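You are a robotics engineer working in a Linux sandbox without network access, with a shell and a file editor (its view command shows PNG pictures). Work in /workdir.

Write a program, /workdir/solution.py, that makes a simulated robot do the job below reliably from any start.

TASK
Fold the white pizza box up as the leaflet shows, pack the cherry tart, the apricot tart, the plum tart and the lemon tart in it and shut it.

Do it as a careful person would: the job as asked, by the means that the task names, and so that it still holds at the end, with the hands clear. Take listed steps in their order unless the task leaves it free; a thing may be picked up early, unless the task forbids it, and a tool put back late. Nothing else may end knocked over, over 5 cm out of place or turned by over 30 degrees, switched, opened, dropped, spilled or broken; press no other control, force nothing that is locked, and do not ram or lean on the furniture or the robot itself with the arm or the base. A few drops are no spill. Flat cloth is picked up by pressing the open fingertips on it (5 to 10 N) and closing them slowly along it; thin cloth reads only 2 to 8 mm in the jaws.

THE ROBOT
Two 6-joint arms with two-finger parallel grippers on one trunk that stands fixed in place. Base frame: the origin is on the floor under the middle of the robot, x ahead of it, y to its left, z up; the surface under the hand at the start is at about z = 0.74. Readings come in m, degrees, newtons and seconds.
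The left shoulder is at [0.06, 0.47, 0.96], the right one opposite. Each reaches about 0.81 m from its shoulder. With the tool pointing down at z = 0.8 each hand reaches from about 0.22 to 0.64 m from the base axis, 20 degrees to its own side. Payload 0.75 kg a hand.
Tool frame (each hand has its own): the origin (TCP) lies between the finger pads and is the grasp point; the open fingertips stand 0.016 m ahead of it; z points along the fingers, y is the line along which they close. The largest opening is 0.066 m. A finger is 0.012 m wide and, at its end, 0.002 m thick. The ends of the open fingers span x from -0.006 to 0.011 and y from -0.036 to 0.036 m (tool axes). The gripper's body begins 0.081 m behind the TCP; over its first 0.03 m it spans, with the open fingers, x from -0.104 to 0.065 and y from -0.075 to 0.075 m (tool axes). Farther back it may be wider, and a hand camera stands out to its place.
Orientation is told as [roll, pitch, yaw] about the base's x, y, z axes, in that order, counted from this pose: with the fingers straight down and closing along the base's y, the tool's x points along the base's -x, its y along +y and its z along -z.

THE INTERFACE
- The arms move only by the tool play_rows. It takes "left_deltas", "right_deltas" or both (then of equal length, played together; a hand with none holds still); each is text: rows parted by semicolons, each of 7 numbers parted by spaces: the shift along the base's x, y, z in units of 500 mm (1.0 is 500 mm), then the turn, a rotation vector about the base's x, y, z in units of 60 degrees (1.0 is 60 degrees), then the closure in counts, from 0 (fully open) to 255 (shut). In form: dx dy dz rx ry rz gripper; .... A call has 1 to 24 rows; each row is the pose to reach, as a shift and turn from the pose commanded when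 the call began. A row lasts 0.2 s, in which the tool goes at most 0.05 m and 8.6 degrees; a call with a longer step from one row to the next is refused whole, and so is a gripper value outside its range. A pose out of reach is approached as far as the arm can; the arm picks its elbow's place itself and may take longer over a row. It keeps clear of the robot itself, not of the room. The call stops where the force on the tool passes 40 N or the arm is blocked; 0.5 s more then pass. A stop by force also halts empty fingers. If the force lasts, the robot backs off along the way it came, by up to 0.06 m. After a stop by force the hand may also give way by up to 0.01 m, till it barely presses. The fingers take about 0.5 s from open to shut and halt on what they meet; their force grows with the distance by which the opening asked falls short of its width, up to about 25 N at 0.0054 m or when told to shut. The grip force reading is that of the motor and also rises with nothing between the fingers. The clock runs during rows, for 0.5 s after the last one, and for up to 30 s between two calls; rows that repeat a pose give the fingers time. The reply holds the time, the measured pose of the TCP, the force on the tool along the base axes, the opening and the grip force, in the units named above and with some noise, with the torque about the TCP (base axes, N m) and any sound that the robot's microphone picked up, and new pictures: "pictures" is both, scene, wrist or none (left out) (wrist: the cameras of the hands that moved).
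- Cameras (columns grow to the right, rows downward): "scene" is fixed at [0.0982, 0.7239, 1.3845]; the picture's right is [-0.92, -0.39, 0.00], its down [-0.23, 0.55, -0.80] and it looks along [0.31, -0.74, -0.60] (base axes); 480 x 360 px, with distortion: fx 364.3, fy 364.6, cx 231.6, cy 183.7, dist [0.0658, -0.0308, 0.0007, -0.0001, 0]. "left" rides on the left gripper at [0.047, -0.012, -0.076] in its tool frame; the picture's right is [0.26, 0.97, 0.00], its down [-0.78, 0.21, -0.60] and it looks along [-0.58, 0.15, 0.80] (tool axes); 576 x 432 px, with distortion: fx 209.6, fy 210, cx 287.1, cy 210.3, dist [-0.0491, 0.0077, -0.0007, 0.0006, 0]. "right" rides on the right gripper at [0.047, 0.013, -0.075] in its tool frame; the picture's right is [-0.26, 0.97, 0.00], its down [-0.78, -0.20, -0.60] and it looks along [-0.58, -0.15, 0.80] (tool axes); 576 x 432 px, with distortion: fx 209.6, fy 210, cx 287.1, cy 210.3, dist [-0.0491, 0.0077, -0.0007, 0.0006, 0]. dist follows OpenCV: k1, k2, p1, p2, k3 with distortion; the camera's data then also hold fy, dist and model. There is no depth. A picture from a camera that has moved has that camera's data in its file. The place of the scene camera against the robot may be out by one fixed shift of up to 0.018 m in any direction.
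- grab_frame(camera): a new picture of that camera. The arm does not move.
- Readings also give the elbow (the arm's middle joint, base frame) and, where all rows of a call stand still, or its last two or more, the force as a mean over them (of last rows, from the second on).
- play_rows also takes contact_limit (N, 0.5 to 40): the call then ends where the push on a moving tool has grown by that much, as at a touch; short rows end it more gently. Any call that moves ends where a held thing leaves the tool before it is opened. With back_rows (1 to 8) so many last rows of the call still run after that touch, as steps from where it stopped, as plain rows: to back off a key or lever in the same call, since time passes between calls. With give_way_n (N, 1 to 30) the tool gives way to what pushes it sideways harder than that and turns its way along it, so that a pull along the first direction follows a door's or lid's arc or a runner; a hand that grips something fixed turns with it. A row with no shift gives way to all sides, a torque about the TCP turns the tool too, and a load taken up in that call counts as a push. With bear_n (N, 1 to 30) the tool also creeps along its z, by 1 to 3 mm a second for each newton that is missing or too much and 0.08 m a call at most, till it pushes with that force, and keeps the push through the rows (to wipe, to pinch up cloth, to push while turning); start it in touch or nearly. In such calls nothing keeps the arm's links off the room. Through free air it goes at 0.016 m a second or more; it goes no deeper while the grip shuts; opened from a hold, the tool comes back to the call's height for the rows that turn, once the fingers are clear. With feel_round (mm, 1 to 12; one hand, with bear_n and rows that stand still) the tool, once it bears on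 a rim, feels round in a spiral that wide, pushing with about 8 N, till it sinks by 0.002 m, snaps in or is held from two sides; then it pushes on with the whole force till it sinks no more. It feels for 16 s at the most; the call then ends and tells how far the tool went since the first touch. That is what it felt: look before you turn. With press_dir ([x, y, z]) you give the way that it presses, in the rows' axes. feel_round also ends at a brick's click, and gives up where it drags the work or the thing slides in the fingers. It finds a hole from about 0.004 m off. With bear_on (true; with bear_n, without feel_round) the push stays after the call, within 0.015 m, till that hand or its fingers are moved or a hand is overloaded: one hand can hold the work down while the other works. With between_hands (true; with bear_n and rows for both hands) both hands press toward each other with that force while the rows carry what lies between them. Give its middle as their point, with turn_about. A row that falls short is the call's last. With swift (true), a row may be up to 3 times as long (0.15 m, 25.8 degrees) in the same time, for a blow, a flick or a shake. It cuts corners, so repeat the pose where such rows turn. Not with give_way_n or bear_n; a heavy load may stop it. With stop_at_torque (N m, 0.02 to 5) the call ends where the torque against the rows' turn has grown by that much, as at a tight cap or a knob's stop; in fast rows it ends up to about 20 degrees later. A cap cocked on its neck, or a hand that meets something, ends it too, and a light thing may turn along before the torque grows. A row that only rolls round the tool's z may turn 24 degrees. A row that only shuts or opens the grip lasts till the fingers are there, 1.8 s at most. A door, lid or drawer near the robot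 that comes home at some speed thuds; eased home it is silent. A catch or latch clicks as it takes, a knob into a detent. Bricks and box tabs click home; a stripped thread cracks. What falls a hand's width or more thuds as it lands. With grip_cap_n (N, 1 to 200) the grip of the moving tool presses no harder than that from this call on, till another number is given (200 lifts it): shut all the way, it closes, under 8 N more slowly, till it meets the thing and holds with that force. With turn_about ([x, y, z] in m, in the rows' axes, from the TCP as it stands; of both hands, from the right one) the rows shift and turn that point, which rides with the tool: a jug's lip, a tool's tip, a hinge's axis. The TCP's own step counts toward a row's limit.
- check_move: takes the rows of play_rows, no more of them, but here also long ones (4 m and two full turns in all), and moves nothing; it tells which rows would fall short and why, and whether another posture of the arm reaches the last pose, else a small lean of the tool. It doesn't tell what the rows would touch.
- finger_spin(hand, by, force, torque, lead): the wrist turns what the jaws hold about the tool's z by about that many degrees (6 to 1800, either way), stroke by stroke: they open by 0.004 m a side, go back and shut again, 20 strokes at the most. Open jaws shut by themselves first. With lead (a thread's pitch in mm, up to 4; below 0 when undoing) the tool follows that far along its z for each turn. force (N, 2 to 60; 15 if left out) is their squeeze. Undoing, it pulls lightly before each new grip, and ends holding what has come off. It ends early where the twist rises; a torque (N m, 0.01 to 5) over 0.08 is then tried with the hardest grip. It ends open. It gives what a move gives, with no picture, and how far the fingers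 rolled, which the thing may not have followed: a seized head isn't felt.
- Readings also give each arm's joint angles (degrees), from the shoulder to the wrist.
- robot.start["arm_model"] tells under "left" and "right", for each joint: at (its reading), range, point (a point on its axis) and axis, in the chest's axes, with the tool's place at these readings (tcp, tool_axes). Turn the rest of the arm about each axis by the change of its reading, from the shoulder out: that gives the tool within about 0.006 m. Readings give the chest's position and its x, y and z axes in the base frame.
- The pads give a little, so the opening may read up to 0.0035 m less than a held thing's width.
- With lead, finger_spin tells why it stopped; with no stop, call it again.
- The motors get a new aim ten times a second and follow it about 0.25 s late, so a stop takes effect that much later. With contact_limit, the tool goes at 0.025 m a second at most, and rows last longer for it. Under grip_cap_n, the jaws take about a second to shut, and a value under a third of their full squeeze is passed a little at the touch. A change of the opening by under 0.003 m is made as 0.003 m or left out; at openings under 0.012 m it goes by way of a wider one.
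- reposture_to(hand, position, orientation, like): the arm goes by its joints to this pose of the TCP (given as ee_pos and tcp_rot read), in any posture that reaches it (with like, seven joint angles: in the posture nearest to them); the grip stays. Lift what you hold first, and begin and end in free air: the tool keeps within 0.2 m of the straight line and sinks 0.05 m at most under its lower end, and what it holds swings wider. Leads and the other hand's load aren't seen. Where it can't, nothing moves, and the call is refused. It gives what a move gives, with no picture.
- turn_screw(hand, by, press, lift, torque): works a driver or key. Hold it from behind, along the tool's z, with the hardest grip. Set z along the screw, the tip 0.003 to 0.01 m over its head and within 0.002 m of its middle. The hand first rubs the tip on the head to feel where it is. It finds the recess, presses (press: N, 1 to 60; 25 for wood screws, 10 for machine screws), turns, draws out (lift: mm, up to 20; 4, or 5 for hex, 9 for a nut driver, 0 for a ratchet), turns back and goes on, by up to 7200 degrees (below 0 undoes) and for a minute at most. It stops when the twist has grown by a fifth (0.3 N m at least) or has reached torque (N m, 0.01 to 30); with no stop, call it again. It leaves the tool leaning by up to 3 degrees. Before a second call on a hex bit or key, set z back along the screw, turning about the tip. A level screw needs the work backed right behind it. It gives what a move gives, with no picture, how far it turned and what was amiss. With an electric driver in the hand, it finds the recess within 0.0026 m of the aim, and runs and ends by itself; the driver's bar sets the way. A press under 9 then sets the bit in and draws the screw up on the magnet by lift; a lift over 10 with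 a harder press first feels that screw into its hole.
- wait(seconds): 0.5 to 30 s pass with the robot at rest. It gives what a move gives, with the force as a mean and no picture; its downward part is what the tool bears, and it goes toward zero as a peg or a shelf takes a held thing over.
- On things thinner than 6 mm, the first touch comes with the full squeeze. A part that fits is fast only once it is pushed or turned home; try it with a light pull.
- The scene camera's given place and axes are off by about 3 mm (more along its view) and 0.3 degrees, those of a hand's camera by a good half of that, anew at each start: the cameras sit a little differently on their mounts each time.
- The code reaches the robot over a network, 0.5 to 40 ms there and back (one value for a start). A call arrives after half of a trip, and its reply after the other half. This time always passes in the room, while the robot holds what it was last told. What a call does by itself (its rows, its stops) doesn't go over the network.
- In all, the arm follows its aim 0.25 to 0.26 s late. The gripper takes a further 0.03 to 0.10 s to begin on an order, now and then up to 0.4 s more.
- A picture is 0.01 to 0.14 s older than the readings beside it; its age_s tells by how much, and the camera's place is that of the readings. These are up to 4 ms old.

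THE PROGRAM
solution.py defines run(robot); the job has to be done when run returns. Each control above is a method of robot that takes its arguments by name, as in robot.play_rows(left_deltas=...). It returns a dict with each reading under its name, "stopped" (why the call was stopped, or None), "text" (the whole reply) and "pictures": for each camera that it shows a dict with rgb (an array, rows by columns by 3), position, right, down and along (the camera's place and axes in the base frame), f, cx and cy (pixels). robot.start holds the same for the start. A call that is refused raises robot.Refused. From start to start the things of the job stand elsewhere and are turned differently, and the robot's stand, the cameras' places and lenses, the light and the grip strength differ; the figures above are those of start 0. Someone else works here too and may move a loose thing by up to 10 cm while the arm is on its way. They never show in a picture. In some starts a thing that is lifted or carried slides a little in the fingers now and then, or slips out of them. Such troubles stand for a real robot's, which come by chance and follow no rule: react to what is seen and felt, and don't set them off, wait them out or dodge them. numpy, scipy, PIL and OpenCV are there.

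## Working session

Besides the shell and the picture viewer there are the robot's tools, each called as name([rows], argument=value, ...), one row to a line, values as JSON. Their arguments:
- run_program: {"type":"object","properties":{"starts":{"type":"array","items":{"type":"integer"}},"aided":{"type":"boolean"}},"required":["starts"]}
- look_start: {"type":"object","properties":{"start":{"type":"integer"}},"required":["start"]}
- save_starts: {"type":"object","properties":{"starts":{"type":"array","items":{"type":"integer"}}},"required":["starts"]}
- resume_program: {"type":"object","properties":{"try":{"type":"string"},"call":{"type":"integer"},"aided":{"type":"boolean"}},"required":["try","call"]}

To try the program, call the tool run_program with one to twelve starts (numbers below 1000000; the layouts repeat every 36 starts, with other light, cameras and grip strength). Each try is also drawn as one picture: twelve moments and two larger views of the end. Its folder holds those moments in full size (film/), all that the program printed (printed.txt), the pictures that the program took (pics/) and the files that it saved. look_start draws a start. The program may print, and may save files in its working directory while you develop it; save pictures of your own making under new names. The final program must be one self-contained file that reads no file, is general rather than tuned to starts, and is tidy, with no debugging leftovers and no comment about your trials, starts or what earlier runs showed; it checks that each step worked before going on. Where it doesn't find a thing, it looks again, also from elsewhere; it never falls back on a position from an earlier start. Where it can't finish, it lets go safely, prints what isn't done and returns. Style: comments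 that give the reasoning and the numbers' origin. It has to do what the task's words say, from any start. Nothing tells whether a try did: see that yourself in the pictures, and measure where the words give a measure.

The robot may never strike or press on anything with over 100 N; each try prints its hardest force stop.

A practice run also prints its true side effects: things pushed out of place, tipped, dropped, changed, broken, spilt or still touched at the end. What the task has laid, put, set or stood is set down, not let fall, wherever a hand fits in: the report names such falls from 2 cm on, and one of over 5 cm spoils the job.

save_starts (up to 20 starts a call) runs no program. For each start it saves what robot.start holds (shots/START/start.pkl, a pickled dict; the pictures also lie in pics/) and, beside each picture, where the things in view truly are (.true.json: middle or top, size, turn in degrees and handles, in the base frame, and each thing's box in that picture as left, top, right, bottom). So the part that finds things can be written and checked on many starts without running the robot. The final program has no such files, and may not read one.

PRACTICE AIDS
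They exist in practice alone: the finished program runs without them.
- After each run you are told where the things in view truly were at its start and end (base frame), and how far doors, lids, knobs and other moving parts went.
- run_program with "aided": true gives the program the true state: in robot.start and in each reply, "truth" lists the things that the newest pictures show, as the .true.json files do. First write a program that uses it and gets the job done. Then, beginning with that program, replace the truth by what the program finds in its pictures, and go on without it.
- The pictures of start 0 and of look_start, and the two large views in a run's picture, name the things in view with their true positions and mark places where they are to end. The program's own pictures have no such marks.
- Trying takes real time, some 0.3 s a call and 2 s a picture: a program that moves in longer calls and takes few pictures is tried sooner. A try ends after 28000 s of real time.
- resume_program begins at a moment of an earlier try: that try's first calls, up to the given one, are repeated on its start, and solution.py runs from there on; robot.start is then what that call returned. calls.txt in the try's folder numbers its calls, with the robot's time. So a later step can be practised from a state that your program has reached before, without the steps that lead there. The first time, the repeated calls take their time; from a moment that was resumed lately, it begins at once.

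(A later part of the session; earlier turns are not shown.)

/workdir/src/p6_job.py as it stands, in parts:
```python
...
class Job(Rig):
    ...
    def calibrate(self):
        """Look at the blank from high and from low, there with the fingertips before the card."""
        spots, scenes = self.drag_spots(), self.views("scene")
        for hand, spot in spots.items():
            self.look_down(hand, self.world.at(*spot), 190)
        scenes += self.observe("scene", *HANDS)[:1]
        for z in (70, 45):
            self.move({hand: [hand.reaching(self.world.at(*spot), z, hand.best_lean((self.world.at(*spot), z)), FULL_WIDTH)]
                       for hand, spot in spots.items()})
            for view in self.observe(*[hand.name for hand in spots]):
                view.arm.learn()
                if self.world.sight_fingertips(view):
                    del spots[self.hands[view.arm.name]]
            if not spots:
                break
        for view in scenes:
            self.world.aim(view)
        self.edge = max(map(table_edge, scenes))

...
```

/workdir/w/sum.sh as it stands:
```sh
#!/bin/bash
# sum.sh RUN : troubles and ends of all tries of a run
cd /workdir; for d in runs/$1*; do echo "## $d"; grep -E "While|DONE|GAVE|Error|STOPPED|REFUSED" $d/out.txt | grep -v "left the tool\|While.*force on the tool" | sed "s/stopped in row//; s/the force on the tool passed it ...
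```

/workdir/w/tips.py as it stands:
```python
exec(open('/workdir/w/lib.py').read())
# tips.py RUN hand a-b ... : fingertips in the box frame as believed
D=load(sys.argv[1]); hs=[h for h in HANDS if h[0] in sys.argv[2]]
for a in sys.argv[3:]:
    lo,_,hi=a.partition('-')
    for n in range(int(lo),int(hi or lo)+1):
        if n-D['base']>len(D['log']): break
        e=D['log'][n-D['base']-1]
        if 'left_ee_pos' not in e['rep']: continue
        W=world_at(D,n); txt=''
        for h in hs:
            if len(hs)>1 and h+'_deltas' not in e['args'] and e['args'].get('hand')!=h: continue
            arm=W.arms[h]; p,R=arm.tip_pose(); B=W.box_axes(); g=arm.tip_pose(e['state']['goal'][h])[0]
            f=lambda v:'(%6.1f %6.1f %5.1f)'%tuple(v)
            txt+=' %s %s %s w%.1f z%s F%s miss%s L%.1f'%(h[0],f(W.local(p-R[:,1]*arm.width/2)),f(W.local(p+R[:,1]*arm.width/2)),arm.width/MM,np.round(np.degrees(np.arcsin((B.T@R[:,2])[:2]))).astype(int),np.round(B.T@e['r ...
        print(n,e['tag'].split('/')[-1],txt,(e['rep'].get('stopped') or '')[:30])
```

run_program(starts=[17,35,8,26,6,9,12,13], aided=true)

```text
start 17: the program ran to its end; ended at 1274 s after 745 calls; force stops 0; side effects: none; picture: runs/111_start17/film.png
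truly, at the start (base frame, m): white pizza box middle [0.372, -0.104, 0.741], turned -12.0 degrees; cherry tart middle [0.541, 0.301, 0.751], turned 111.0 degrees; white pizza box inside top [0.372, -0.103, 0.743], turned -12.0 degrees; apricot tart middle [0.298, -0.385, 0.751], turned 17.0 degrees; plum tart middle [0.218, 0.31, 0.751], turned 177.0 degrees; lemon tart middle [0.55, -0.266, 0.751], turned 175.0 degrees; white pizza box lid middle [0.422, 0.127, 0.741], turned to 0.0 degrees (shut 90.0, open 0.0); white pizza box left lid wing middle [0.319, 0.152, 0.741], turned to 0.0 degrees (shut 90.0, open 0.0); white pizza box lid flap middle [0.445, 0.235, 0.741], turned to 0.0 degrees (shut 90.0, open 0.0); white pizza box back wall middle [0.397, 0.014, 0.741], turned to -0.0 degrees (shut 90.0, open 0.0); white pizza box right lid wing middle [0.526, 0.107, 0.741], turned to 0.0 degrees (shut 90.0, open 0.0); white pizza box left back ear middle [0.285, 0.037, 0.741], turned to 0.0 degrees (shut 90.0, open 0.0); white pizza box front wall middle [0.346, -0.223, 0.741], turned to -0.0 degrees (shut 90.0, open 0.0); white pizza box right back ear middle [0.51, -0.011, 0.741], turned to 0.0 degrees (shut 90.0, open 0.0); white pizza box wall top middle [0.341, -0.249, 0.741], turned to -0.0 degrees (shut 90.0, open 0.0); white pizza box left side middle [0.259, -0.08, 0.741], turned to 0.0 degrees (shut 90.0, open 0.0)
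truly, at the end (base frame, m): white pizza box inside top [0.41, -0.035, 0.743], turned -3.0 degrees; white pizza box wall top middle [0.405, -0.13, 0.79], turned to 86.7 degrees (shut 90.0, open 0.0); white pizza box front wall middle [0.405, -0.133, 0.766], turned to 89.4 degrees (shut 90.0, open 0.0); white pizza box inner wall middle [0.405, -0.126, 0.766], turned to 93.2 degrees (shut 90.0, open 0.0); white pizza box back wall middle [0.414, 0.061, 0.766], turned to 87.5 degrees (shut 90.0, open 0.0)
truly, parts that move: white pizza box lid turns from 90 (shut) to 0 (open) degrees: 0 at the start, -1.4 to 94.4 on the way, 94.3 at the end; white pizza box left lid wing turns from 90 (shut) to 0 (open) degrees: 0 at the start, 0 to 162.3 on the way, 88.2 at the end; white pizza box lid flap turns from 90 (shut) to 0 (open) degrees: 0 at the start, 0 to 97.7 on the way, 84.5 at the end; white pizza box back wall turns from 90 (shut) to 0 (open) degrees: -0 at the start, -0.5 to 90.5 on the way, 87.5 at the end; white pizza box right lid wing turns from 90 (shut) to 0 (open) degrees: 0 at the start, 0 to 161.8 on the way, 87.8 at the end; white pizza box left back ear turns from 90 (shut) to 0 (open) degrees: 0 at the start, -8.2 to 167 on the way, 89.5 at the end; white pizza box front wall turns from 90 (shut) to 0 (open) degrees: -0 at the start, -0.2 to 91.3 on the way, 89.4 at the end; white pizza box right back ear turns from 90 (shut) to 0 (open) degrees: 0 at the start, -7 to 170.7 on the way, 89.5 at the end

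start 35: the program ran to its end; ended at 1561 s after 929 calls; force stops 0; side effects: none; picture: runs/111_start35/film.png
truly, at the start (base frame, m): white pizza box middle [0.469, -0.01, 0.741], turned -1.0 degrees; cherry tart middle [0.325, 0.421, 0.751], turned -89.0 degrees; white pizza box inside top [0.469, -0.009, 0.743], turned -1.0 degrees; apricot tart middle [0.417, -0.323, 0.751], turned 71.0 degrees; plum tart middle [0.648, 0.419, 0.751], turned -123.0 degrees; lemon tart middle [0.547, -0.35, 0.751], turned 40.0 degrees; white pizza box left lid wing middle [0.366, 0.23, 0.741], turned to 0.0 degrees (shut 90.0, open 0.0); white pizza box left back ear middle [0.355, 0.111, 0.741], turned to 0.0 degrees (shut 90.0, open 0.0); white pizza box lid middle [0.472, 0.226, 0.741], turned to 0.0 degrees (shut 90.0, open 0.0); white pizza box back wall middle [0.47, 0.11, 0.741], turned to -0.0 degrees (shut 90.0, open 0.0); white pizza box lid flap middle [0.473, 0.337, 0.741], turned to 0.0 degrees (shut 90.0, open 0.0); white pizza box left front ear middle [0.351, -0.131, 0.741], turned to -0.0 degrees (shut 90.0, open 0.0); white pizza box left side middle [0.353, -0.009, 0.741], turned to 0.0 degrees (shut 90.0, open 0.0); white pizza box right lid wing middle [0.578, 0.228, 0.741], turned to 0.0 degrees (shut 90.0, open 0.0); white pizza box right back ear middle [0.586, 0.108, 0.741], turned to 0.0 degrees (shut 90.0, open 0.0); white pizza box wall top middle [0.467, -0.159, 0.741], turned to -0.0 degrees (shut 90.0, open 0.0)
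truly, at the end (base frame, m): white pizza box middle [0.42, -0.094, 0.741], turned 0.0 degrees; cherry tart middle [0.457, -0.045, 0.754], turned -129.0 degrees; white pizza box inside top [0.42, -0.092, 0.743], turned 0.0 degrees; apricot tart middle [0.454, -0.118, 0.754], turned 95.0 degrees; plum tart middle [0.387, -0.042, 0.754], turned -178.0 degrees; lemon tart middle [0.386, -0.118, 0.754], turned 76.0 degrees; white pizza box wall top middle [0.419, -0.188, 0.79], turned to 86.1 degrees (shut 90.0, open 0.0); white pizza box front wall middle [0.419, -0.191, 0.766], turned to 89.4 degrees (shut 90.0, open 0.0); white pizza box inner wall middle [0.419, -0.184, 0.766], turned to 93.0 degrees (shut 90.0, open 0.0); white pizza box lid flap middle [0.421, -0.03, 0.969], turned to 37.0 degrees (shut 90.0, open 0.0); white pizza box right side middle [0.512, -0.095, 0.766], turned to 89.0 degrees (shut 90.0, open 0.0); white pizza box left side middle [0.328, -0.093, 0.766], turned to 89.0 degrees (shut 90.0, open 0.0); white pizza box lid middle [0.421, 0.008, 0.868], turned to 52.2 degrees (shut 90.0, open 0.0)
truly, parts that move: white pizza box left lid wing turns from 90 (shut) to 0 (open) degrees: 0 at the start, 0 to 163.9 on the way, 88.8 at the end; white pizza box left back ear turns from 90 (shut) to 0 (open) degrees: 0 at the start, -7.3 to 166.2 on the way, 86.8 at the end; white pizza box lid turns from 90 (shut) to 0 (open) degrees: 0 at the start, -1.4 to 87.5 on the way, 52.2 at the end; white pizza box back wall turns from 90 (shut) to 0 (open) degrees: -0 at the start, -0.5 to 90.5 on the way, 52.5 at the end; white pizza box lid flap turns from 90 (shut) to 0 (open) degrees: 0 at the start, 0 to 87.3 on the way, 37 at the end; white pizza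 box left front ear turns from 90 (shut) to 0 (open) degrees: -0 at the start, -7.2 to 147.5 on the way, 89.6 at the end; white pizza box left side turns from 90 (shut) to 0 (open) degrees: 0 at the start, 0 to 140.2 on the way, 89 at the end; white pizza box right lid wing turns from 90 (shut) to 0 (open) degrees: 0 at the start, 0 to 160.7 on the way, 86.3 at the end

start 8: the program ran to its end; ended at 1093 s after 640 calls; force stops 1, the hardest at 40 N; side effects: none; picture: runs/111_start8/film.png
truly, at the start (base frame, m): white pizza box middle [0.41, -0.125, 0.741], turned -2.0 degrees; cherry tart middle [0.361, 0.388, 0.751], turned -47.0 degrees; white pizza box inside top [0.41, -0.123, 0.743], turned -2.0 degrees; apricot tart middle [0.45, -0.415, 0.751], turned 57.0 degrees; plum tart middle [0.538, 0.393, 0.751], turned 169.0 degrees; lemon tart middle [0.56, -0.455, 0.751], turned -56.0 degrees; white pizza box inner wall middle [0.403, -0.3, 0.741], turned to 0.0 degrees (shut 90.0, open 0.0); white pizza box wall top middle [0.404, -0.273, 0.741], turned to -0.0 degrees (shut 90.0, open 0.0); white pizza box front wall middle [0.405, -0.246, 0.741], turned to -0.0 degrees (shut 90.0, open 0.0); white pizza box right front ear middle [0.52, -0.252, 0.741], turned to -0.0 degrees (shut 90.0, open 0.0); white pizza box left front ear middle [0.289, -0.243, 0.741], turned to -0.0 degrees (shut 90.0, open 0.0); white pizza box left back ear middle [0.299, -0.001, 0.741], turned to 0.0 degrees (shut 90.0, open 0.0); white pizza box left lid wing middle [0.313, 0.118, 0.741], turned to 0.0 degrees (shut 90.0, open 0.0); white pizza box back wall middle [0.414, -0.004, 0.741], turned to -0.0 degrees (shut 90.0, open 0.0); white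 pizza box lid middle [0.418, 0.111, 0.741], turned to 0.0 degrees (shut 90.0, open 0.0); white pizza box right side middle [0.525, -0.129, 0.741], turned to 0.0 degrees (shut 90.0, open 0.0)
truly, at the end (base frame, m): white pizza box inside top [0.418, -0.041, 0.743], turned -2.0 degrees; white pizza box wall top middle [0.414, -0.136, 0.79], turned to 88.1 degrees (shut 90.0, open 0.0); white pizza box front wall middle [0.414, -0.139, 0.766], turned to 89.4 degrees (shut 90.0, open 0.0); white pizza box inner wall middle [0.414, -0.132, 0.766], turned to 91.1 degrees (shut 90.0, open 0.0); white pizza box back wall middle [0.421, 0.055, 0.766], turned to 88.1 degrees (shut 90.0, open 0.0)
truly, parts that move: white pizza box inner wall turns from 90 (shut) to 0 (open) degrees: 0 at the start, 0 to 109.5 on the way, 91.1 at the end; white pizza box wall top turns from 90 (shut) to 0 (open) degrees: -0 at the start, -0.5 to 112.1 on the way, 88.1 at the end; white pizza box front wall turns from 90 (shut) to 0 (open) degrees: -0 at the start, -0.2 to 91.4 on the way, 89.4 at the end; white pizza box right front ear turns from 90 (shut) to 0 (open) degrees: -0 at the start, -8.2 to 147.7 on the way, 89.6 at the end; white pizza box left front ear turns from 90 (shut) to 0 (open) degrees: -0 at the start, -8.2 to 147.3 on the way, 89.6 at the end; white pizza box left back ear turns from 90 (shut) to 0 (open) degrees: 0 at the start, -8.4 to 164.1 on the way, 89.4 at the end; white pizza box left lid wing turns from 90 (shut) to 0 (open) degrees: 0 at the start, 0 to 160.6 on the way, 87.8 at the end; white pizza box back wall turns from 90 (shut) to 0 (open) degrees: -0 at the start, -0.7 to 90.5 on the way, 88.1 at the end

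start 26: the program ran to its end; ended at 1289 s after 757 calls; force stops 1, the hardest at 40 N; side effects: none; picture: runs/111_start26/film.png
truly, at the start (base frame, m): white pizza box middle [0.42, 0.02, 0.741], turned -14.0 degrees; cherry tart middle [0.263, 0.307, 0.751], turned -2.0 degrees; white pizza box inside top [0.42, 0.022, 0.743], turned -14.0 degrees; apricot tart middle [0.31, -0.305, 0.751], turned 55.0 degrees; plum tart middle [0.285, 0.43, 0.751], turned -53.0 degrees; lemon tart middle [0.446, -0.408, 0.751], turned 130.0 degrees; white pizza box wall top middle [0.383, -0.124, 0.741], turned to -0.0 degrees (shut 90.0, open 0.0); white pizza box inner wall middle [0.377, -0.15, 0.741], turned to 0.0 degrees (shut 90.0, open 0.0); white pizza box front wall middle [0.39, -0.097, 0.741], turned to -0.0 degrees (shut 90.0, open 0.0); white pizza box left front ear middle [0.278, -0.071, 0.741], turned to -0.0 degrees (shut 90.0, open 0.0); white pizza box left back ear middle [0.337, 0.165, 0.741], turned to 0.0 degrees (shut 90.0, open 0.0); white pizza box back wall middle [0.449, 0.137, 0.741], turned to -0.0 degrees (shut 90.0, open 0.0); white pizza box left lid wing middle [0.375, 0.278, 0.741], turned to 0.0 degrees (shut 90.0, open 0.0); white pizza box lid middle [0.477, 0.249, 0.741], turned to 0.0 degrees (shut 90.0, open 0.0); white pizza box left side middle [0.307, 0.048, 0.741], turned to 0.0 degrees (shut 90.0, open 0.0); white pizza box right front ear middle [0.502, -0.127, 0.741], turned to -0.0 degrees (shut 90.0, open 0.0)
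truly, at the end (base frame, m): white pizza box inside top [0.419, -0.039, 0.743], turned 0.0 degrees; white pizza box wall top middle [0.419, -0.134, 0.79], turned to 83.0 degrees (shut 90.0, open 0.0); white pizza box front wall middle [0.419, -0.137, 0.766], turned to 89.4 degrees (shut 90.0, open 0.0); white pizza box inner wall middle [0.419, -0.13, 0.767], turned to 96.1 degrees (shut 90.0, open 0.0)
truly, parts that move: white pizza box wall top turns from 90 (shut) to 0 (open) degrees: -0 at the start, -0.6 to 107.7 on the way, 83 at the end; white pizza box inner wall turns from 90 (shut) to 0 (open) degrees: 0 at the start, 0 to 109.7 on the way, 96.1 at the end; white pizza box front wall turns from 90 (shut) to 0 (open) degrees: -0 at the start, -0.2 to 90.2 on the way, 89.4 at the end; white pizza box left front ear turns from 90 (shut) to 0 (open) degrees: -0 at the start, -9 to 150.1 on the way, 89.6 at the end; white pizza box left back ear turns from 90 (shut) to 0 (open) degrees: 0 at the start, -9.1 to 168.3 on the way, 90.1 at the end; white pizza box back wall turns from 90 (shut) to 0 (open) degrees: -0 at the start, -0.6 to 90.5 on the way, 88.1 at the end; white pizza box left lid wing turns from 90 (shut) to 0 (open) degrees: 0 at the start, 0 to 160.4 on the way, 89.7 at the end; white pizza box lid turns from 90 (shut) to 0 (open) degrees: 0 at the start, -1.4 to 94 on the way, 94 at the end

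start 6: the program ran to its end; ended at 1190 s after 684 calls; force stops 1, the hardest at 40 N; side effects: none; picture: runs/111_start6/film.png
truly, at the start (base frame, m): white pizza box middle [0.36, -0.021, 0.741], turned 14.0 degrees; cherry tart middle [0.297, 0.38, 0.751], turned -155.0 degrees; white pizza box inside top [0.36, -0.019, 0.743], turned 14.0 degrees; apricot tart middle [0.497, -0.394, 0.751], turned -89.0 degrees; plum tart middle [0.618, 0.338, 0.751], turned 84.0 degrees; lemon tart middle [0.584, -0.266, 0.751], turned 89.0 degrees; white pizza box front wall middle [0.388, -0.138, 0.741], turned to -0.0 degrees (shut 90.0, open 0.0); white pizza box wall top middle [0.395, -0.165, 0.741], turned to -0.0 degrees (shut 90.0, open 0.0); white pizza box inner wall middle [0.401, -0.191, 0.741], turned to 0.0 degrees (shut 90.0, open 0.0); white pizza box left front ear middle [0.276, -0.167, 0.741], turned to -0.0 degrees (shut 90.0, open 0.0); white pizza box right front ear middle [0.501, -0.113, 0.741], turned to -0.0 degrees (shut 90.0, open 0.0); white pizza box left side middle [0.248, -0.048, 0.741], turned to 0.0 degrees (shut 90.0, open 0.0); white pizza box right side middle [0.473, 0.006, 0.741], turned to 0.0 degrees (shut 90.0, open 0.0); white pizza box back wall middle [0.332, 0.097, 0.741], turned to -0.0 degrees (shut 90.0, open 0.0); white pizza box lid middle [0.305, 0.209, 0.741], turned to 0.0 degrees (shut 90.0, open 0.0); white pizza box left lid wing middle [0.201, 0.187, 0.741], turned to 0.0 degrees (shut 90.0, open 0.0)
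truly, at the end (base frame, m): white pizza box inside top [0.418, -0.037, 0.743], turned -3.0 degrees; white pizza box wall top middle [0.414, -0.132, 0.79], turned to 83.9 degrees (shut 90.0, open 0.0); white pizza box front wall middle [0.413, -0.135, 0.766], turned to 89.4 degrees (shut 90.0, open 0.0); white pizza box inner wall middle [0.414, -0.128, 0.767], turned to 95.2 degrees (shut 90.0, open 0.0)
truly, parts that move: white pizza box front wall turns from 90 (shut) to 0 (open) degrees: -0 at the start, -0.2 to 90.4 on the way, 89.4 at the end; white pizza box wall top turns from 90 (shut) to 0 (open) degrees: -0 at the start, -0.4 to 107.5 on the way, 83.9 at the end; white pizza box inner wall turns from 90 (shut) to 0 (open) degrees: 0 at the start, 0 to 108.6 on the way, 95.2 at the end; white pizza box left front ear turns from 90 (shut) to 0 (open) degrees: -0 at the start, -8.1 to 145.9 on the way, 89.6 at the end; white pizza box right front ear turns from 90 (shut) to 0 (open) degrees: -0 at the start, -8.1 to 149.1 on the way, 89.6 at the end; white pizza box left side turns from 90 (shut) to 0 (open) degrees: 0 at the start, 0 to 140.8 on the way, 89.5 at the end; white pizza box right side turns from 90 (shut) to 0 (open) degrees: 0 at the start, 0 to 140.9 on the way, 89.5 at the end; white pizza box back wall turns from 90 (shut) to 0 (open) degrees: -0 at the start, -0.6 to 90.5 on the way, 88.7 at the end

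start 9: the program ran to its end; ended at 1322 s after 760 calls; force stops 0; side effects: none; picture: runs/111_start9/film.png
truly, at the start (base frame, m): white pizza box middle [0.467, -0.075, 0.741], turned 30.0 degrees; cherry tart middle [0.284, 0.322, 0.751], turned -102.0 degrees; white pizza box inside top [0.466, -0.074, 0.743], turned 30.0 degrees; apricot tart middle [0.272, -0.454, 0.751], turned -13.0 degrees; plum tart middle [0.498, 0.283, 0.751], turned 88.0 degrees; lemon tart middle [0.568, -0.411, 0.751], turned -80.0 degrees; white pizza box left front ear middle [0.429, -0.239, 0.741], turned to -0.0 degrees (shut 90.0, open 0.0); white pizza box lid middle [0.347, 0.129, 0.741], turned to 0.0 degrees (shut 90.0, open 0.0); white pizza box back wall middle [0.406, 0.029, 0.741], turned to -0.0 degrees (shut 90.0, open 0.0); white pizza box left side middle [0.367, -0.134, 0.741], turned to 0.0 degrees (shut 90.0, open 0.0); white pizza box left lid wing middle [0.254, 0.078, 0.741], turned to 0.0 degrees (shut 90.0, open 0.0); white pizza box left back ear middle [0.306, -0.03, 0.741], turned to 0.0 degrees (shut 90.0, open 0.0); white pizza box front wall middle [0.528, -0.179, 0.741], turned to -0.0 degrees (shut 90.0, open 0.0); white pizza box right lid wing middle [0.437, 0.185, 0.741], turned to 0.0 degrees (shut 90.0, open 0.0); white pizza box wall top middle [0.542, -0.203, 0.741], turned to -0.0 degrees (shut 90.0, open 0.0); white pizza box right back ear middle [0.505, 0.087, 0.741], turned to 0.0 degrees (shut 90.0, open 0.0)
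truly, at the end (base frame, m): white pizza box inside top [0.421, -0.041, 0.743], turned -3.0 degrees; white pizza box wall top middle [0.416, -0.136, 0.79], turned to 85.0 degrees (shut 90.0, open 0.0); white pizza box front wall middle [0.416, -0.139, 0.766], turned to 89.4 degrees (shut 90.0, open 0.0); white pizza box inner wall middle [0.416, -0.132, 0.766], turned to 94.1 degrees (shut 90.0, open 0.0)
truly, parts that move: white pizza box left front ear turns from 90 (shut) to 0 (open) degrees: -0 at the start, -7.3 to 152.8 on the way, 89.6 at the end; white pizza box lid turns from 90 (shut) to 0 (open) degrees: 0 at the start, -3 to 94.3 on the way, 94.3 at the end; white pizza box back wall turns from 90 (shut) to 0 (open) degrees: -0 at the start, -1.4 to 90.5 on the way, 87.5 at the end; white pizza box left side turns from 90 (shut) to 0 (open) degrees: 0 at the start, 0 to 140.1 on the way, 89.5 at the end; white pizza box left lid wing turns from 90 (shut) to 0 (open) degrees: 0 at the start, 0 to 158.6 on the way, 87.8 at the end; white pizza box left back ear turns from 90 (shut) to 0 (open) degrees: 0 at the start, -7.4 to 163 on the way, 89.4 at the end; white pizza box front wall turns from 90 (shut) to 0 (open) degrees: -0 at the start, -0.2 to 89.9 on the way, 89.4 at the end; white pizza box right lid wing turns from 90 (shut) to 0 (open) degrees: 0 at the start, 0 to 161.6 on the way, 87.8 at the end

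start 12: the program ran to its end; ended at 1171 s after 694 calls; force stops 1, the hardest at 40 N; side effects: none; picture: runs/111_start12/film.png
truly, at the start (base frame, m): white pizza box middle [0.41, -0.096, 0.741], turned -6.0 degrees; cherry tart middle [0.405, 0.335, 0.751], turned 80.0 degrees; white pizza box inside top [0.41, -0.094, 0.743], turned -6.0 degrees; apricot tart middle [0.291, -0.424, 0.751], turned -165.0 degrees; plum tart middle [0.596, 0.324, 0.751], turned -14.0 degrees; lemon tart middle [0.373, -0.407, 0.751], turned 12.0 degrees; white pizza box left back ear middle [0.308, 0.036, 0.741], turned to 0.0 degrees (shut 90.0, open 0.0); white pizza box left lid wing middle [0.33, 0.153, 0.741], turned to 0.0 degrees (shut 90.0, open 0.0); white pizza box back wall middle [0.423, 0.024, 0.741], turned to -0.0 degrees (shut 90.0, open 0.0); white pizza box lid middle [0.435, 0.139, 0.741], turned to 0.0 degrees (shut 90.0, open 0.0); white pizza box front wall middle [0.397, -0.216, 0.741], turned to -0.0 degrees (shut 90.0, open 0.0); white pizza box wall top middle [0.395, -0.243, 0.741], turned to -0.0 degrees (shut 90.0, open 0.0); white pizza box inner wall middle [0.392, -0.27, 0.741], turned to 0.0 degrees (shut 90.0, open 0.0); white pizza box left front ear middle [0.282, -0.206, 0.741], turned to -0.0 degrees (shut 90.0, open 0.0); white pizza box left side middle [0.295, -0.084, 0.741], turned to 0.0 degrees (shut 90.0, open 0.0); white pizza box right back ear middle [0.537, 0.012, 0.741], turned to 0.0 degrees (shut 90.0, open 0.0)
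truly, at the end (base frame, m): white pizza box inside top [0.409, -0.046, 0.743], turned -2.0 degrees; white pizza box wall top middle [0.406, -0.141, 0.79], turned to 83.5 degrees (shut 90.0, open 0.0); white pizza box front wall middle [0.406, -0.144, 0.766], turned to 89.5 degrees (shut 90.0, open 0.0); white pizza box inner wall middle [0.406, -0.138, 0.767], turned to 96.6 degrees (shut 90.0, open 0.0)
truly, parts that move: white pizza box left back ear turns from 90 (shut) to 0 (open) degrees: 0 at the start, -8 to 164.4 on the way, 89.5 at the end; white pizza box left lid wing turns from 90 (shut) to 0 (open) degrees: 0 at the start, 0 to 158.4 on the way, 87.8 at the end; white pizza box back wall turns from 90 (shut) to 0 (open) degrees: -0 at the start, -0.5 to 90.5 on the way, 87.5 at the end; white pizza box lid turns from 90 (shut) to 0 (open) degrees: 0 at the start, -1.4 to 94.2 on the way, 94.2 at the end; white pizza box front wall turns from 90 (shut) to 0 (open) degrees: -0 at the start, -0.2 to 89.9 on the way, 89.5 at the end; white pizza box wall top turns from 90 (shut) to 0 (open) degrees: -0 at the start, -0.2 to 107.2 on the way, 83.5 at the end; white pizza box inner wall turns from 90 (shut) to 0 (open) degrees: 0 at the start, 0 to 108.5 on the way, 96.6 at the end; white pizza box left front ear turns from 90 (shut) to 0 (open) degrees: -0 at the start, -7.9 to 146.8 on the way, 89.6 at the end

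start 13: the program ran to its end; ended at 1241 s after 715 calls; force stops 1, the hardest at 40 N; side effects: none; picture: runs/111_start13/film.png
truly, at the start (base frame, m): white pizza box middle [0.478, -0.019, 0.741], turned 18.0 degrees; cherry tart middle [0.337, 0.39, 0.751], turned 130.0 degrees; white pizza box inside top [0.477, -0.018, 0.743], turned 18.0 degrees; apricot tart middle [0.343, -0.406, 0.751], turned 6.0 degrees; plum tart middle [0.517, 0.395, 0.751], turned -109.0 degrees; lemon tart middle [0.419, -0.315, 0.751], turned -156.0 degrees; white pizza box lid middle [0.406, 0.206, 0.741], turned to 0.0 degrees (shut 90.0, open 0.0); white pizza box left lid wing middle [0.304, 0.177, 0.741], turned to 0.0 degrees (shut 90.0, open 0.0); white pizza box back wall middle [0.441, 0.096, 0.741], turned to -0.0 degrees (shut 90.0, open 0.0); white pizza box left back ear middle [0.331, 0.06, 0.741], turned to 0.0 degrees (shut 90.0, open 0.0); white pizza box lid flap middle [0.372, 0.312, 0.741], turned to 0.0 degrees (shut 90.0, open 0.0); white pizza box right lid wing middle [0.506, 0.241, 0.741], turned to 0.0 degrees (shut 90.0, open 0.0); white pizza box right back ear middle [0.551, 0.13, 0.741], turned to 0.0 degrees (shut 90.0, open 0.0); white pizza box left front ear middle [0.405, -0.171, 0.741], turned to -0.0 degrees (shut 90.0, open 0.0); white pizza box left side middle [0.367, -0.054, 0.741], turned to 0.0 degrees (shut 90.0, open 0.0); white pizza box right side middle [0.588, 0.016, 0.741], turned to 0.0 degrees (shut 90.0, open 0.0)
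truly, at the end (base frame, m): white pizza box inside top [0.418, -0.036, 0.743], turned -1.0 degrees; white pizza box wall top middle [0.415, -0.131, 0.79], turned to 85.8 degrees (shut 90.0, open 0.0); white pizza box front wall middle [0.415, -0.134, 0.766], turned to 89.5 degrees (shut 90.0, open 0.0); white pizza box inner wall middle [0.416, -0.128, 0.766], turned to 94.7 degrees (shut 90.0, open 0.0); white pizza box back wall middle [0.42, 0.06, 0.766], turned to 87.5 degrees (shut 90.0, open 0.0)
truly, parts that move: white pizza box lid turns from 90 (shut) to 0 (open) degrees: 0 at the start, -1.4 to 94.3 on the way, 94.3 at the end; white pizza box left lid wing turns from 90 (shut) to 0 (open) degrees: 0 at the start, 0 to 161.7 on the way, 88.3 at the end; white pizza box back wall turns from 90 (shut) to 0 (open) degrees: -0 at the start, -0.7 to 90.5 on the way, 87.5 at the end; white pizza box left back ear turns from 90 (shut) to 0 (open) degrees: 0 at the start, -13 to 164.1 on the way, 89.6 at the end; white pizza box lid flap turns from 90 (shut) to 0 (open) degrees: 0 at the start, 0 to 104.7 on the way, 83.8 at the end; white pizza box right lid wing turns from 90 (shut) to 0 (open) degrees: 0 at the start, 0 to 161 on the way, 87.8 at the end; white pizza box right back ear turns from 90 (shut) to 0 (open) degrees: 0 at the start, -9.2 to 168.3 on the way, 89.6 at the end; white pizza box left front ear turns from 90 (shut) to 0 (open) degrees: -0 at the start, -13 to 146.2 on the way, 89.6 at the end
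```

```bash
cd /workdir; w/sum.sh 111
```

```text
## runs/111_start12
      1 While folding the lid's wings: the box has slid from its station.
      1 405 STOPPED ['set_to', 'stand_up']  2 (left hand): F 40 N 
      1 DONE 690 pics 143 real 855 {'front': 90, 'top': 84, 'inner': 97, 'back': 88, 'lid': 94, 'flap': 84, 
## runs/111_start13
      1 While folding and locking the front wall: the tabs have not clicked into their slots.
      1 528 STOPPED ['set_to', 'bite']  4 (left hand): F 40 N 
      1 DONE 711 pics 145 real 918 {'front': 90, 'top': 86, 'inner': 95, 'back': 88, 'lid': 94, 'flap': 84, 
## runs/111_start17
      1 While placing the blank: the plum tart has been moved.
      1 DONE 741 pics 161 real 990 {'front': 89, 'top': 87, 'inner': 93, 'back': 88, 'lid': 94, 'flap': 84, 
## runs/111_start26
      1 276 STOPPED ['set_to', 'bite']  4 (right hand): F 40 N 
      1 While packing the apricot tart: the apricot tart has been moved.
      1 DONE 753 pics 157 real 975 {'front': 89, 'top': 83, 'inner': 96, 'back': 88, 'lid': 94, 'flap': 86, 
## runs/111_start35
      1 While raising the sides: the box has slid from its station.
      1 While folding the lid's wings: the box has slid from its station.
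      1 While bending the wing+: the wing+ is not between the fingers.
      1 While folding the lid's wings: the box has slid from its station.
      1 While shutting the lid: the lid does not stay shut.
      1 While shutting the lid: the box is not where it was.
      1 DONE 925 pics 204 real 1140 {'front': 89, 'top': 86, 'inner': 93, 'back': 65, 'lid': 52, 'flap': 37, 
## runs/111_start6
      1 497 STOPPED ['set_to', 'bite']  4 (left hand): F 40 N 
      1 DONE 680 pics 143 real 877 {'front': 89, 'top': 84, 'inner': 95, 'back': 89, 'lid': 93, 'flap': 87, 
## runs/111_start8
      1 378 STOPPED ['set_to', 'bite']  5 (left hand): F 40 N 
      1 DONE 636 pics 132 real 824 {'front': 89, 'top': 88, 'inner': 91, 'back': 88, 'lid': 94, 'flap': 86, 
## runs/111_start9
      1 While folding and locking the front wall: the tabs have not clicked into their slots.
      1 While folding the lid's wings: the box has slid from its station.
      1 DONE 756 pics 157 real 998 {'front': 89, 'top': 85, 'inner': 94, 'back': 88, 'lid': 94, 'flap': 85, 
```

```bash
cd /workdir && sed -n '/== STEP 8/,$p' runs/111_start35/out.txt | grep -v "left the tool" | sed 's/play.*//; s/.observe//' | cut -c1-170 | awk 'NR>14' | uniq | head -70
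```

```text
488   measure ll q1.00 box 406 -31 -2.4 err 5.7 -3.4 -0.4 
504   measure ll q0.99 box 405 -32 -2.1 err 6.0 -3.6 -0.1 wing+=34.1~1(34.6) 
While bending the wing+: the wing+ is not between the fingers.
517   measure ll q0.99 box 402 -31 -1.3 err 5.9 -2.5 -0.3 wing+=41.4~1(41.6) 
529   measure ll q0.94 box 398 -31 -0.9 err 5.3 -3.7 0.1 wing+=68.5~0(68.5) 
539   measure ll q0.99 box 400 -28 -1.1 err 6.9 -3.1 -0.1 wing+=78.0~0(77.9) 
550   measure ll q0.99 box 399 -29 -1.1 err 6.1 -3.8 -0.1 wing+=87.0~0(86.7) 
== STEP 9 folding the lid's wings call 551 t904 real 680 level -0.5 2.1 
556   measure ll q0.96 box 399 -29 -1.1 err 6.0 -4.3 -0.1 
570   measure ll q0.97 box 400 -29 -0.8 err 6.3 -4.4 0.2 wing-=-0.3~1(0.0) 
584   measure ll q0.99 box 407 -30 0.1 err 4.8 -4.3 0.1 wing-=-1.0~1(0.0) 
598   measure ll q0.98 box 414 -33 0.3 err 5.0 -4.6 -0.7 wing-=0.2~1(0.1) 
612   measure ll q0.99 box 418 -34 0.6 err 4.1 -4.1 -0.4 wing-=-0.5~1(0.0) 
626   measure ll q0.96 box 423 -35 1.0 err 4.1 -4.6 -0.0 wing-=0.1~1(0.0) 
While folding the lid's wings: the box has slid from its station.
637   <module>/find_box_again slr q0.98 box 423 -34 1.3 err 4.1 -3.6 0.3 
637   <module>/find_box_again slr q0.98 box 423 -33 1.3 err 4.0 -3.4 0.3 
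643   measure ll q0.96 box 424 -34 1.2 err 5.0 -3.6 0.2 
659   measure ll q0.99 box 427 -36 1.0 err 5.0 -4.1 -0.0 wing-=23.0~1(23.7) 
675   measure ll q0.97 box 429 -39 1.1 err 5.2 -4.7 0.1 wing-=41.3~0(40.7) 
687   measure ll q0.94 box 430 -39 1.1 err 4.3 -4.3 0.1 wing-=69.2~0(68.6) 
697   measure ll q0.98 box 430 -37 1.2 err 5.0 -3.8 0.2 wing-=78.2~0(77.9) 
708   measure ll q0.98 box 433 -39 1.0 err 4.7 -4.6 0.0 wing-=89.4~0(89.3) 
== STEP 10 folding the lid's flap call 709 t1184 real 873 level 0.0 2.1 
714   drag lr q0.99 box 433 -38 1.2 err 5.2 -4.2 0.2 
721   drag slr q0.98 box 414 -36 1.1 err 4.3 -4.0 0.1 
727   measure ll q0.97 box 415 -37 1.2 err 4.6 -4.8 0.2 
743   measure ll q0.99 box 417 -46 0.9 err 4.9 -4.8 -0.1 flap=22.4~1(22.8) 
759   measure ll q0.99 box 418 -47 0.4 err 5.4 -5.2 0.4 flap=42.9~1(40.6) 
== STEP 11 setting the back ears square call 760 t1267 real 934 level -0.4 2.1 
768   fold_ears lr q1.00 box 418 -47 0.2 err 4.9 -4.6 0.2 
772   swing_ear l q1.00 box 418 -46 0.2 err 5.2 -4.4 0.2 be-=89.9~2(86.8) 
776   swing_ear l q0.91 box 419 -47 -1.0 err 4.4 -4.9 -0.0 be+=89.2~1(89.2) 
== STEP 12 raising the back wall and the lid call 776 t1294 real 952 level -0.4 2.1 
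780   raise_lid l q0.99 box 419 -46 -1.0 err 3.9 -4.2 -0.0 flap=44.8~1(40.5) 
785   raise_lid lr q0.99 box 420 -46 -0.6 err 5.0 -4.2 -0.6 back=16.5~1(16.9) 
793   raise_lid sr q1.00 box 420 -46 -0.8 err 4.8 -4.4 0.2 back=35.0~1(32.1) lid=-1.0~1(3.2) 
== STEP 13 packing the cherry tart call 795 t1334 real 983 level -0.4 2.1 
809   pack ls q0.99 box 419 -47 -0.2 err 4.5 -5.4 0.8 
== STEP 14 packing the apricot tart call 814 t1368 real 1006 level -0.4 2.1 
825   pack rs q1.00 box 420 -46 -0.6 err 5.4 -4.2 0.4 
== STEP 15 packing the plum tart call 830 t1394 real 1024 level -0.4 2.1 
842   pack ls q1.00 box 419 -46 -0.5 err 4.2 -4.3 0.5 
== STEP 16 packing the lemon tart call 847 t1426 real 1044 level -0.4 2.1 
859   pack rs q1.00 box 420 -46 -0.6 err 5.0 -4.3 0.4 
== STEP 17 shutting the lid call 864 t1453 real 1061 level -0.4 2.1 
869   tuck_lid_in sr q0.98 box 420 -47 -0.9 err 4.6 -5.3 0.1 
876   tuck_lid_in sr q1.00 box 419 -47 -0.7 err 4.3 -3.6 0.3 lid=58.6~2(58.6) 
894   tuck_lid_in slr q0.28 box 419 -40 -0.7 err 2.9 -11.1 0.3 back=92.8~2(52.0) lid=52.0~2(51.8) flap=86.0~4(36.4) 
894   tuck_lid_in slr q0.48 box 419 -34 -1.6 err 2.9 -5.3 -0.6 back=91.9~2(52.0) lid=54.5~2(51.8) flap=86.0~4(36.4) 
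894   tuck_lid_in slr q0.90 box 419 -32 -1.6 err 2.8 -3.3 -0.6 back=85.9~1(52.0) lid=49.4~1(51.8) flap=85.4~2(36.4) 
While shutting the lid: the lid does not stay shut.
904   <module>/find_box_again slr q0.91 box 420 -34 -1.3 err 4.1 -4.9 -0.3 back=79.1~2(52.0) lid=22.0~4(51.8) flap=62.0~14(36.4) 
904   <module>/find_box_again slr q0.93 box 424 -32 -1.3 err 8.4 -3.5 -0.3 back=87.5~3(52.0) lid=1.7~4(51.8) flap=62.0~14(36.4) 
908   tuck_lid_in sr q0.90 box 421 -34 -1.2 err 5.2 -4.7 -0.2 back=85.7~2(?52.0) lid=2.3~3(51.8) flap=62.0~14(36.4) 
915   tuck_lid_in sr q0.24 box 423 -36 -1.1 err 3.2 57.5 -1.1 back=89.9~2(64.8) lid=58.0~2(60.2) flap=62.0~14(37.0) be-=84.1~2(97.9) be+=89.1~2(99.8) 
915   tuck_lid_in sr q0.30 box 424 -38 -1.0 err 3.5 55.8 -1.0 back=89.4~2(64.8) lid=55.9~2(60.2) flap=62.0~14(37.0) be-=84.1~2(97.9) be+=89.1~2(99.8) 
915   tuck_lid_in sr q0.20 box 424 -28 0.6 err 3.7 66.1 0.6 back=89.9~2(64.8) lid=58.2~2(60.2) flap=62.0~14(37.0) be-=84.1~2(97.9) be+=89.1~2(99.8) 
915   tuck_lid_in sr q0.28 box 423 -39 -1.2 err 2.8 54.6 -1.2 back=90.2~2(64.8) lid=59.5~5(60.2) flap=62.0~14(37.0) be-=84.1~2(97.9) be+=89.1~2(99.8) 
915   tuck_lid_in sr q0.34 box 424 -39 -0.9 err 4.1 55.3 -0.9 back=89.3~2(64.8) lid=55.7~2(60.2) flap=62.0~14(37.0) be-=84.1~2(97.9) be+=89.1~2(99.8) 
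915   tuck_lid_in sr q0.31 box 423 -38 -1.7 err 2.7 56.4 -1.7 back=89.9~2(64.8) lid=57.7~3(60.2) flap=62.0~14(37.0) be-=84.1~2(97.9) be+=89.1~2(99.8) 
While shutting the lid: the box is not where it was.
925   <module>/find_box_again slr q0.64 box 425 -37 -1.6 err 5.5 56.6 -1.6 back=46.1~4(?64.8) lid=50.0~24(52.2) flap=62.0~14(37.0) 
925   <module>/find_box_again slr q0.88 box 427 -96 -1.1 err 7.0 -2.3 -1.1 back=93.9~1(?64.8) lid=83.5~1(52.2) flap=76.3~1(37.0) 
DONE 925 pics 204 real 1140 {'front': 89, 'top': 86, 'inner': 93, 'back': 65, 'lid': 52, 'flap': 37, 'side-': 89, 'fe-': 90, 'be-': 87, 'wing-': 89, 'side+': 89, 'fe+': 9
```

View /workdir/runs/111_start35/film.png

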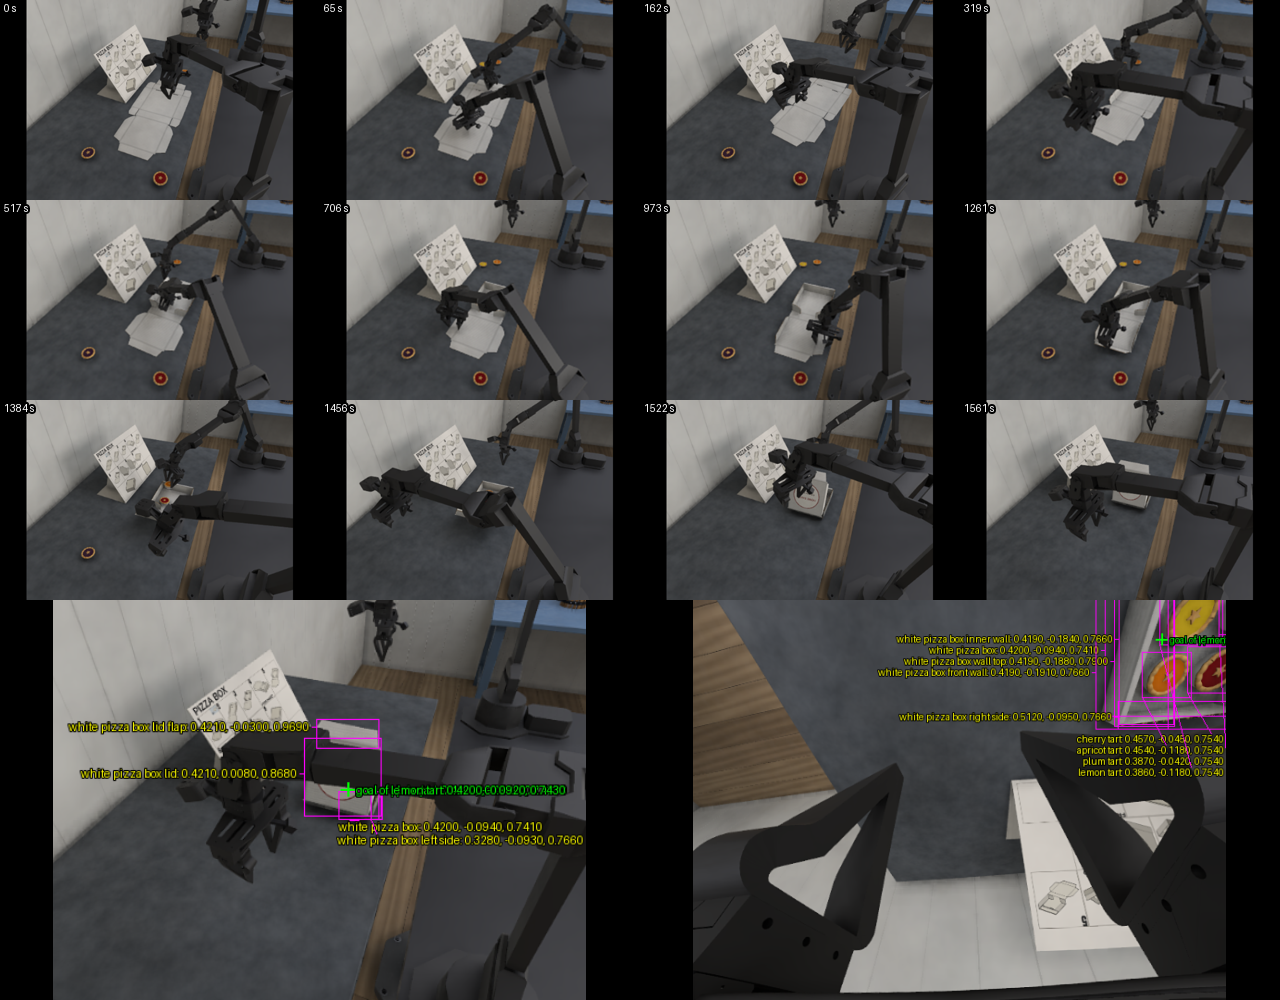

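```bash
cd /workdir && python3 w/tips.py 111_start35 lr 877-891 | sed 's/tuck_lid_in//; s/) ([^)]*)/)/g; s/ w0.0//g; s/ L[-0-9.]*//g' | cut -c1-190; echo; n=$(grep "== STEP 17" runs/111_start17/out.txt | awk '{print $8}'); python3 w/tips.py 111_start17 lr $((n+13))-$((n+27)) | sed 's/tuck_lid_in//; s/) ([^)]*)/)/g; s/ w0.0//g; s/ L[-0-9.]*//g' | cut -c1-190; for r in runs/11[01]*; do echo $r $(grep -A3 "== STEP 17" $r/out.txt | grep -o "err [-0-9. ]*" | head -3 | tr '\n' ' '); done
```

```text
877   r (   1.2 -125.1  95.0) z[ 0 24] F[ 1  0 -2] miss[ 1.2 -0.1  0.9] 
878   l (  -0.3   43.0  74.2) z[  0 -35] F[-2  2  1] miss[-0.3  0.   0.3] 
879   l (  -1.1   44.8  69.6) z[  0 -35] F[ 0 -1  0] miss[-1.1  1.8 -4.3] r (   0.8 -118.5  93.4) z[ 0 24] F[-2  1 -3] miss[ 0.8 -0.5  0.3] 
880   l (  -0.8   44.7  71.1) z[  0 -35] F[0 1 0] miss[-1.5  2.8 -5.4] r (   0.1 -111.2  90.0) z[ 0 24] F[ 6  0 -1] miss[ 0.6 -1.5  0.1] 
881   l (  -0.4   44.9  71.1) z[  0 -34] F[-5  6 -1] miss[-1.6  4.1 -7.1] r (   0.5  -96.9  73.7) z[ 0 24] F[-3 -5 -2] miss[1.1 0.1 1.8] 
882   l (   0.1   43.1  73.8) z[  0 -34] F[-8  8  1] miss[-1.3  3.4 -6.1] r (   0.0  -85.3  69.2) z[ 0 24] F[ 4  0 -2] miss[0.9 2.3 2.2] 
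883   l (   0.4   42.9  74.9) z[  0 -34] F[-11  11   1] miss[-1.   3.2 -5.1] r (  -0.1  -80.5  64.7) z[ 0 24] F[ 4  0 -1] miss[0.8 1.8 1.4] 
884   l (   0.5   36.9  71.1) z[  0 -35] F[-9  9  3] miss[-0.6 -0.1 -1.5] r (  -0.4  -84.2  54.9) z[ 0 24] F[-5 -8 -5] miss[ 0.4 -1.6 -2.6] 
885   l (   1.0   36.1  67.0) z[  0 -35] F[1 1 8] miss[ 0.2 -1.3  2.9] r (   0.8  -85.0  58.4) z[ 0 24] F[ 6  0 -1] miss[1.4 0.6 0.4] 
886   l (   0.4   36.5  54.9) z[  0 -35] F[ 6 -7  4] miss[ 0.2 -1.6  0.7] r (  -1.6  -88.1  60.3) z[ 0 24] F[ 3  2 -2] miss[-0.5  2.1  2.1] 
887   r (   2.2 -104.6 104.3) z[ 0 24] F[-1 -1 -2] miss[ 2.2 -0.6  2.2] 
888   l (   0.6  159.2 129.9) z[  0 -35] F[ 3 -2 -1] miss[ 0.6 -0.8  0.3] 
889   r (   0.5  -65.0  90.3) z[ 0 24] F[ 3  2 -1] miss[0.5 1.2 1.3] 
890   r (  -1.3  -71.2  47.5) z[ 0 24] F[-2 -1  0] miss[-1.3 -0.6 -2.2] 
891   r ( -29.5 -168.5 123.1) z[ 0 24] F[7 3 0] miss[0.5 1.5 1. ] 

724   r (   0.5 -124.5  94.2) z[ 0 24] F[1 1 0] miss[0.6 0.5 1.1] 
725   l (  -1.0   43.2  75.0) z[  0 -35] F[-6  5  0] miss[-1.   0.2  0.9] 
726   l (  -2.1   44.6  69.2) z[  0 -35] F[-5  5  1] miss[-2.1  1.6 -5. ] r (  -0.3 -118.5  91.8) z[ 0 24] F[-2 -2 -3] miss[-0.3 -0.5 -0.4] 
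727   l (   1.5   42.7  74.1) z[  0 -35] F[ 3 -2  0] miss[ 0.2  0.7 -3.1] r (   0.9 -109.4  88.5) z[ 0 24] F[ 7  3 -2] miss[ 0.7  0.3 -0.8] 
728   l (  -0.1   44.5  74.4) z[  0 -35] F[-9  7 -1] miss[-0.5  2.3 -2.8] r (   1.5  -96.4  74.1) z[ 0 24] F[ 1 -1 -1] miss[1.8 1.7 2.3] 
729   l (   1.8   41.8  74.9) z[  0 -35] F[ 5 -3  2] miss[ 1.4  0.6 -2.2] r (   1.0  -88.8  65.7) z[ 0 24] F[ 5  0 -4] miss[ 2.2  0.3 -0.3] 
730   l (   1.5   43.0  75.8) z[  0 -35] F[ 7 -3  4] miss[ 2.2  1.1 -0.8] r (  -1.1  -79.7  63.9) z[ 0 24] F[ 2 -1 -2] miss[0.7 1.9 0.1] 
731   l (   1.4   39.5  71.8) z[  0 -35] F[-6  7  7] miss[3.  0.2 2.9] r (  -2.2  -82.4  53.7) z[ 0 24] F[ 0 -3 -5] miss[-1.1 -0.  -4.3] 
732   l (  -4.0   41.4  51.9) z[  0 -34] F[-7  7  1] miss[-1.6  3.2 -8.2] r (  -1.1  -83.1  57.2) z[ 0 24] F[ 5  3 -3] miss[-1.2  3.4 -1.5] 
733   l (  -2.9   38.6  50.2) z[ -1 -34] F[-6  4  0] miss[-2.9  3.  -9.2] r (   1.3  -89.4  61.6) z[ 0 24] F[0 0 0] miss[0.5 2.9 2.5] 
734   r (   3.0 -102.2 102.9) z[ 0 24] F[7 5 1] miss[3.  1.8 1.8] 
735   l (   1.5  161.3 128.3) z[  0 -35] F[ 2 -1 -3] miss[ 1.5  1.3 -1.6] 
736   r (  -0.0  -64.5  87.1) z[ 0 24] F[ 6  6 -1] miss[-0.   1.8 -0.9] 
737   r (  -0.5  -71.6  46.4) z[ 0 24] F[2 2 0] miss[-0.5 -1.1 -2.3] 
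738   r ( -28.2 -168.3 122.3) z[ 0 24] F[10  4  0] miss[1.9 1.7 1.2] 
runs/110_start0
runs/110_start15 err 3.5 2.8 -0.6 err 4.0 3.0 -0.5 err 3.1 2.9 0.3
runs/110_start17
runs/110_start23 err 2.2 3.5 0.3 err 2.9 2.9 0.2 err 2.5 2.5 0.6
runs/110_start27 err -1.4 0.1 0.1 err -2.2 -0.9 0.0 err -3.3 -0.5 0.2
runs/110_start29 err -6.1 2.1 0.2 err -6.7 2.0 -0.1 err -6.4 1.8 0.6
runs/110_start3 err -1.3 1.4 -0.1 err -1.0 0.8 -0.3 err 0.5 2.1 -0.1
runs/110_start4 err 0.5 -6.7 -0.7 err -0.5 -6.7 -0.7 err 0.5 -6.8 -0.4
runs/111_start12 err -5.0 2.6 -0.1 err -5.4 2.2 -0.1 err -4.9 3.1 0.4
runs/111_start13 err -2.9 -2.9 -0.5 err -3.6 -2.5 -0.6 err -4.3 -2.3 0.0
runs/111_start17 err -2.4 -2.6 0.3 err -2.9 -2.7 0.2 err -3.6 -3.1 0.6
runs/111_start26 err -3.0 1.6 -0.1 err -3.0 1.0 -0.3 err -3.9 0.1 0.0
runs/111_start35 err 4.6 -5.3 0.1 err 4.3 -3.6 0.3 err 2.9 -11.1 0.3
runs/111_start6 err 0.4 0.7 -0.2 err 0.0 0.1 -0.2 err -0.9 0.7 0.2
runs/111_start8 err -0.7 7.0 0.4 err -0.8 7.2 0.3 err 0.2 6.3 0.1
runs/111_start9 err -7.4 -0.1 -0.5 err -7.5 -1.5 -0.5 err -8.0 -1.2 -0.3
```

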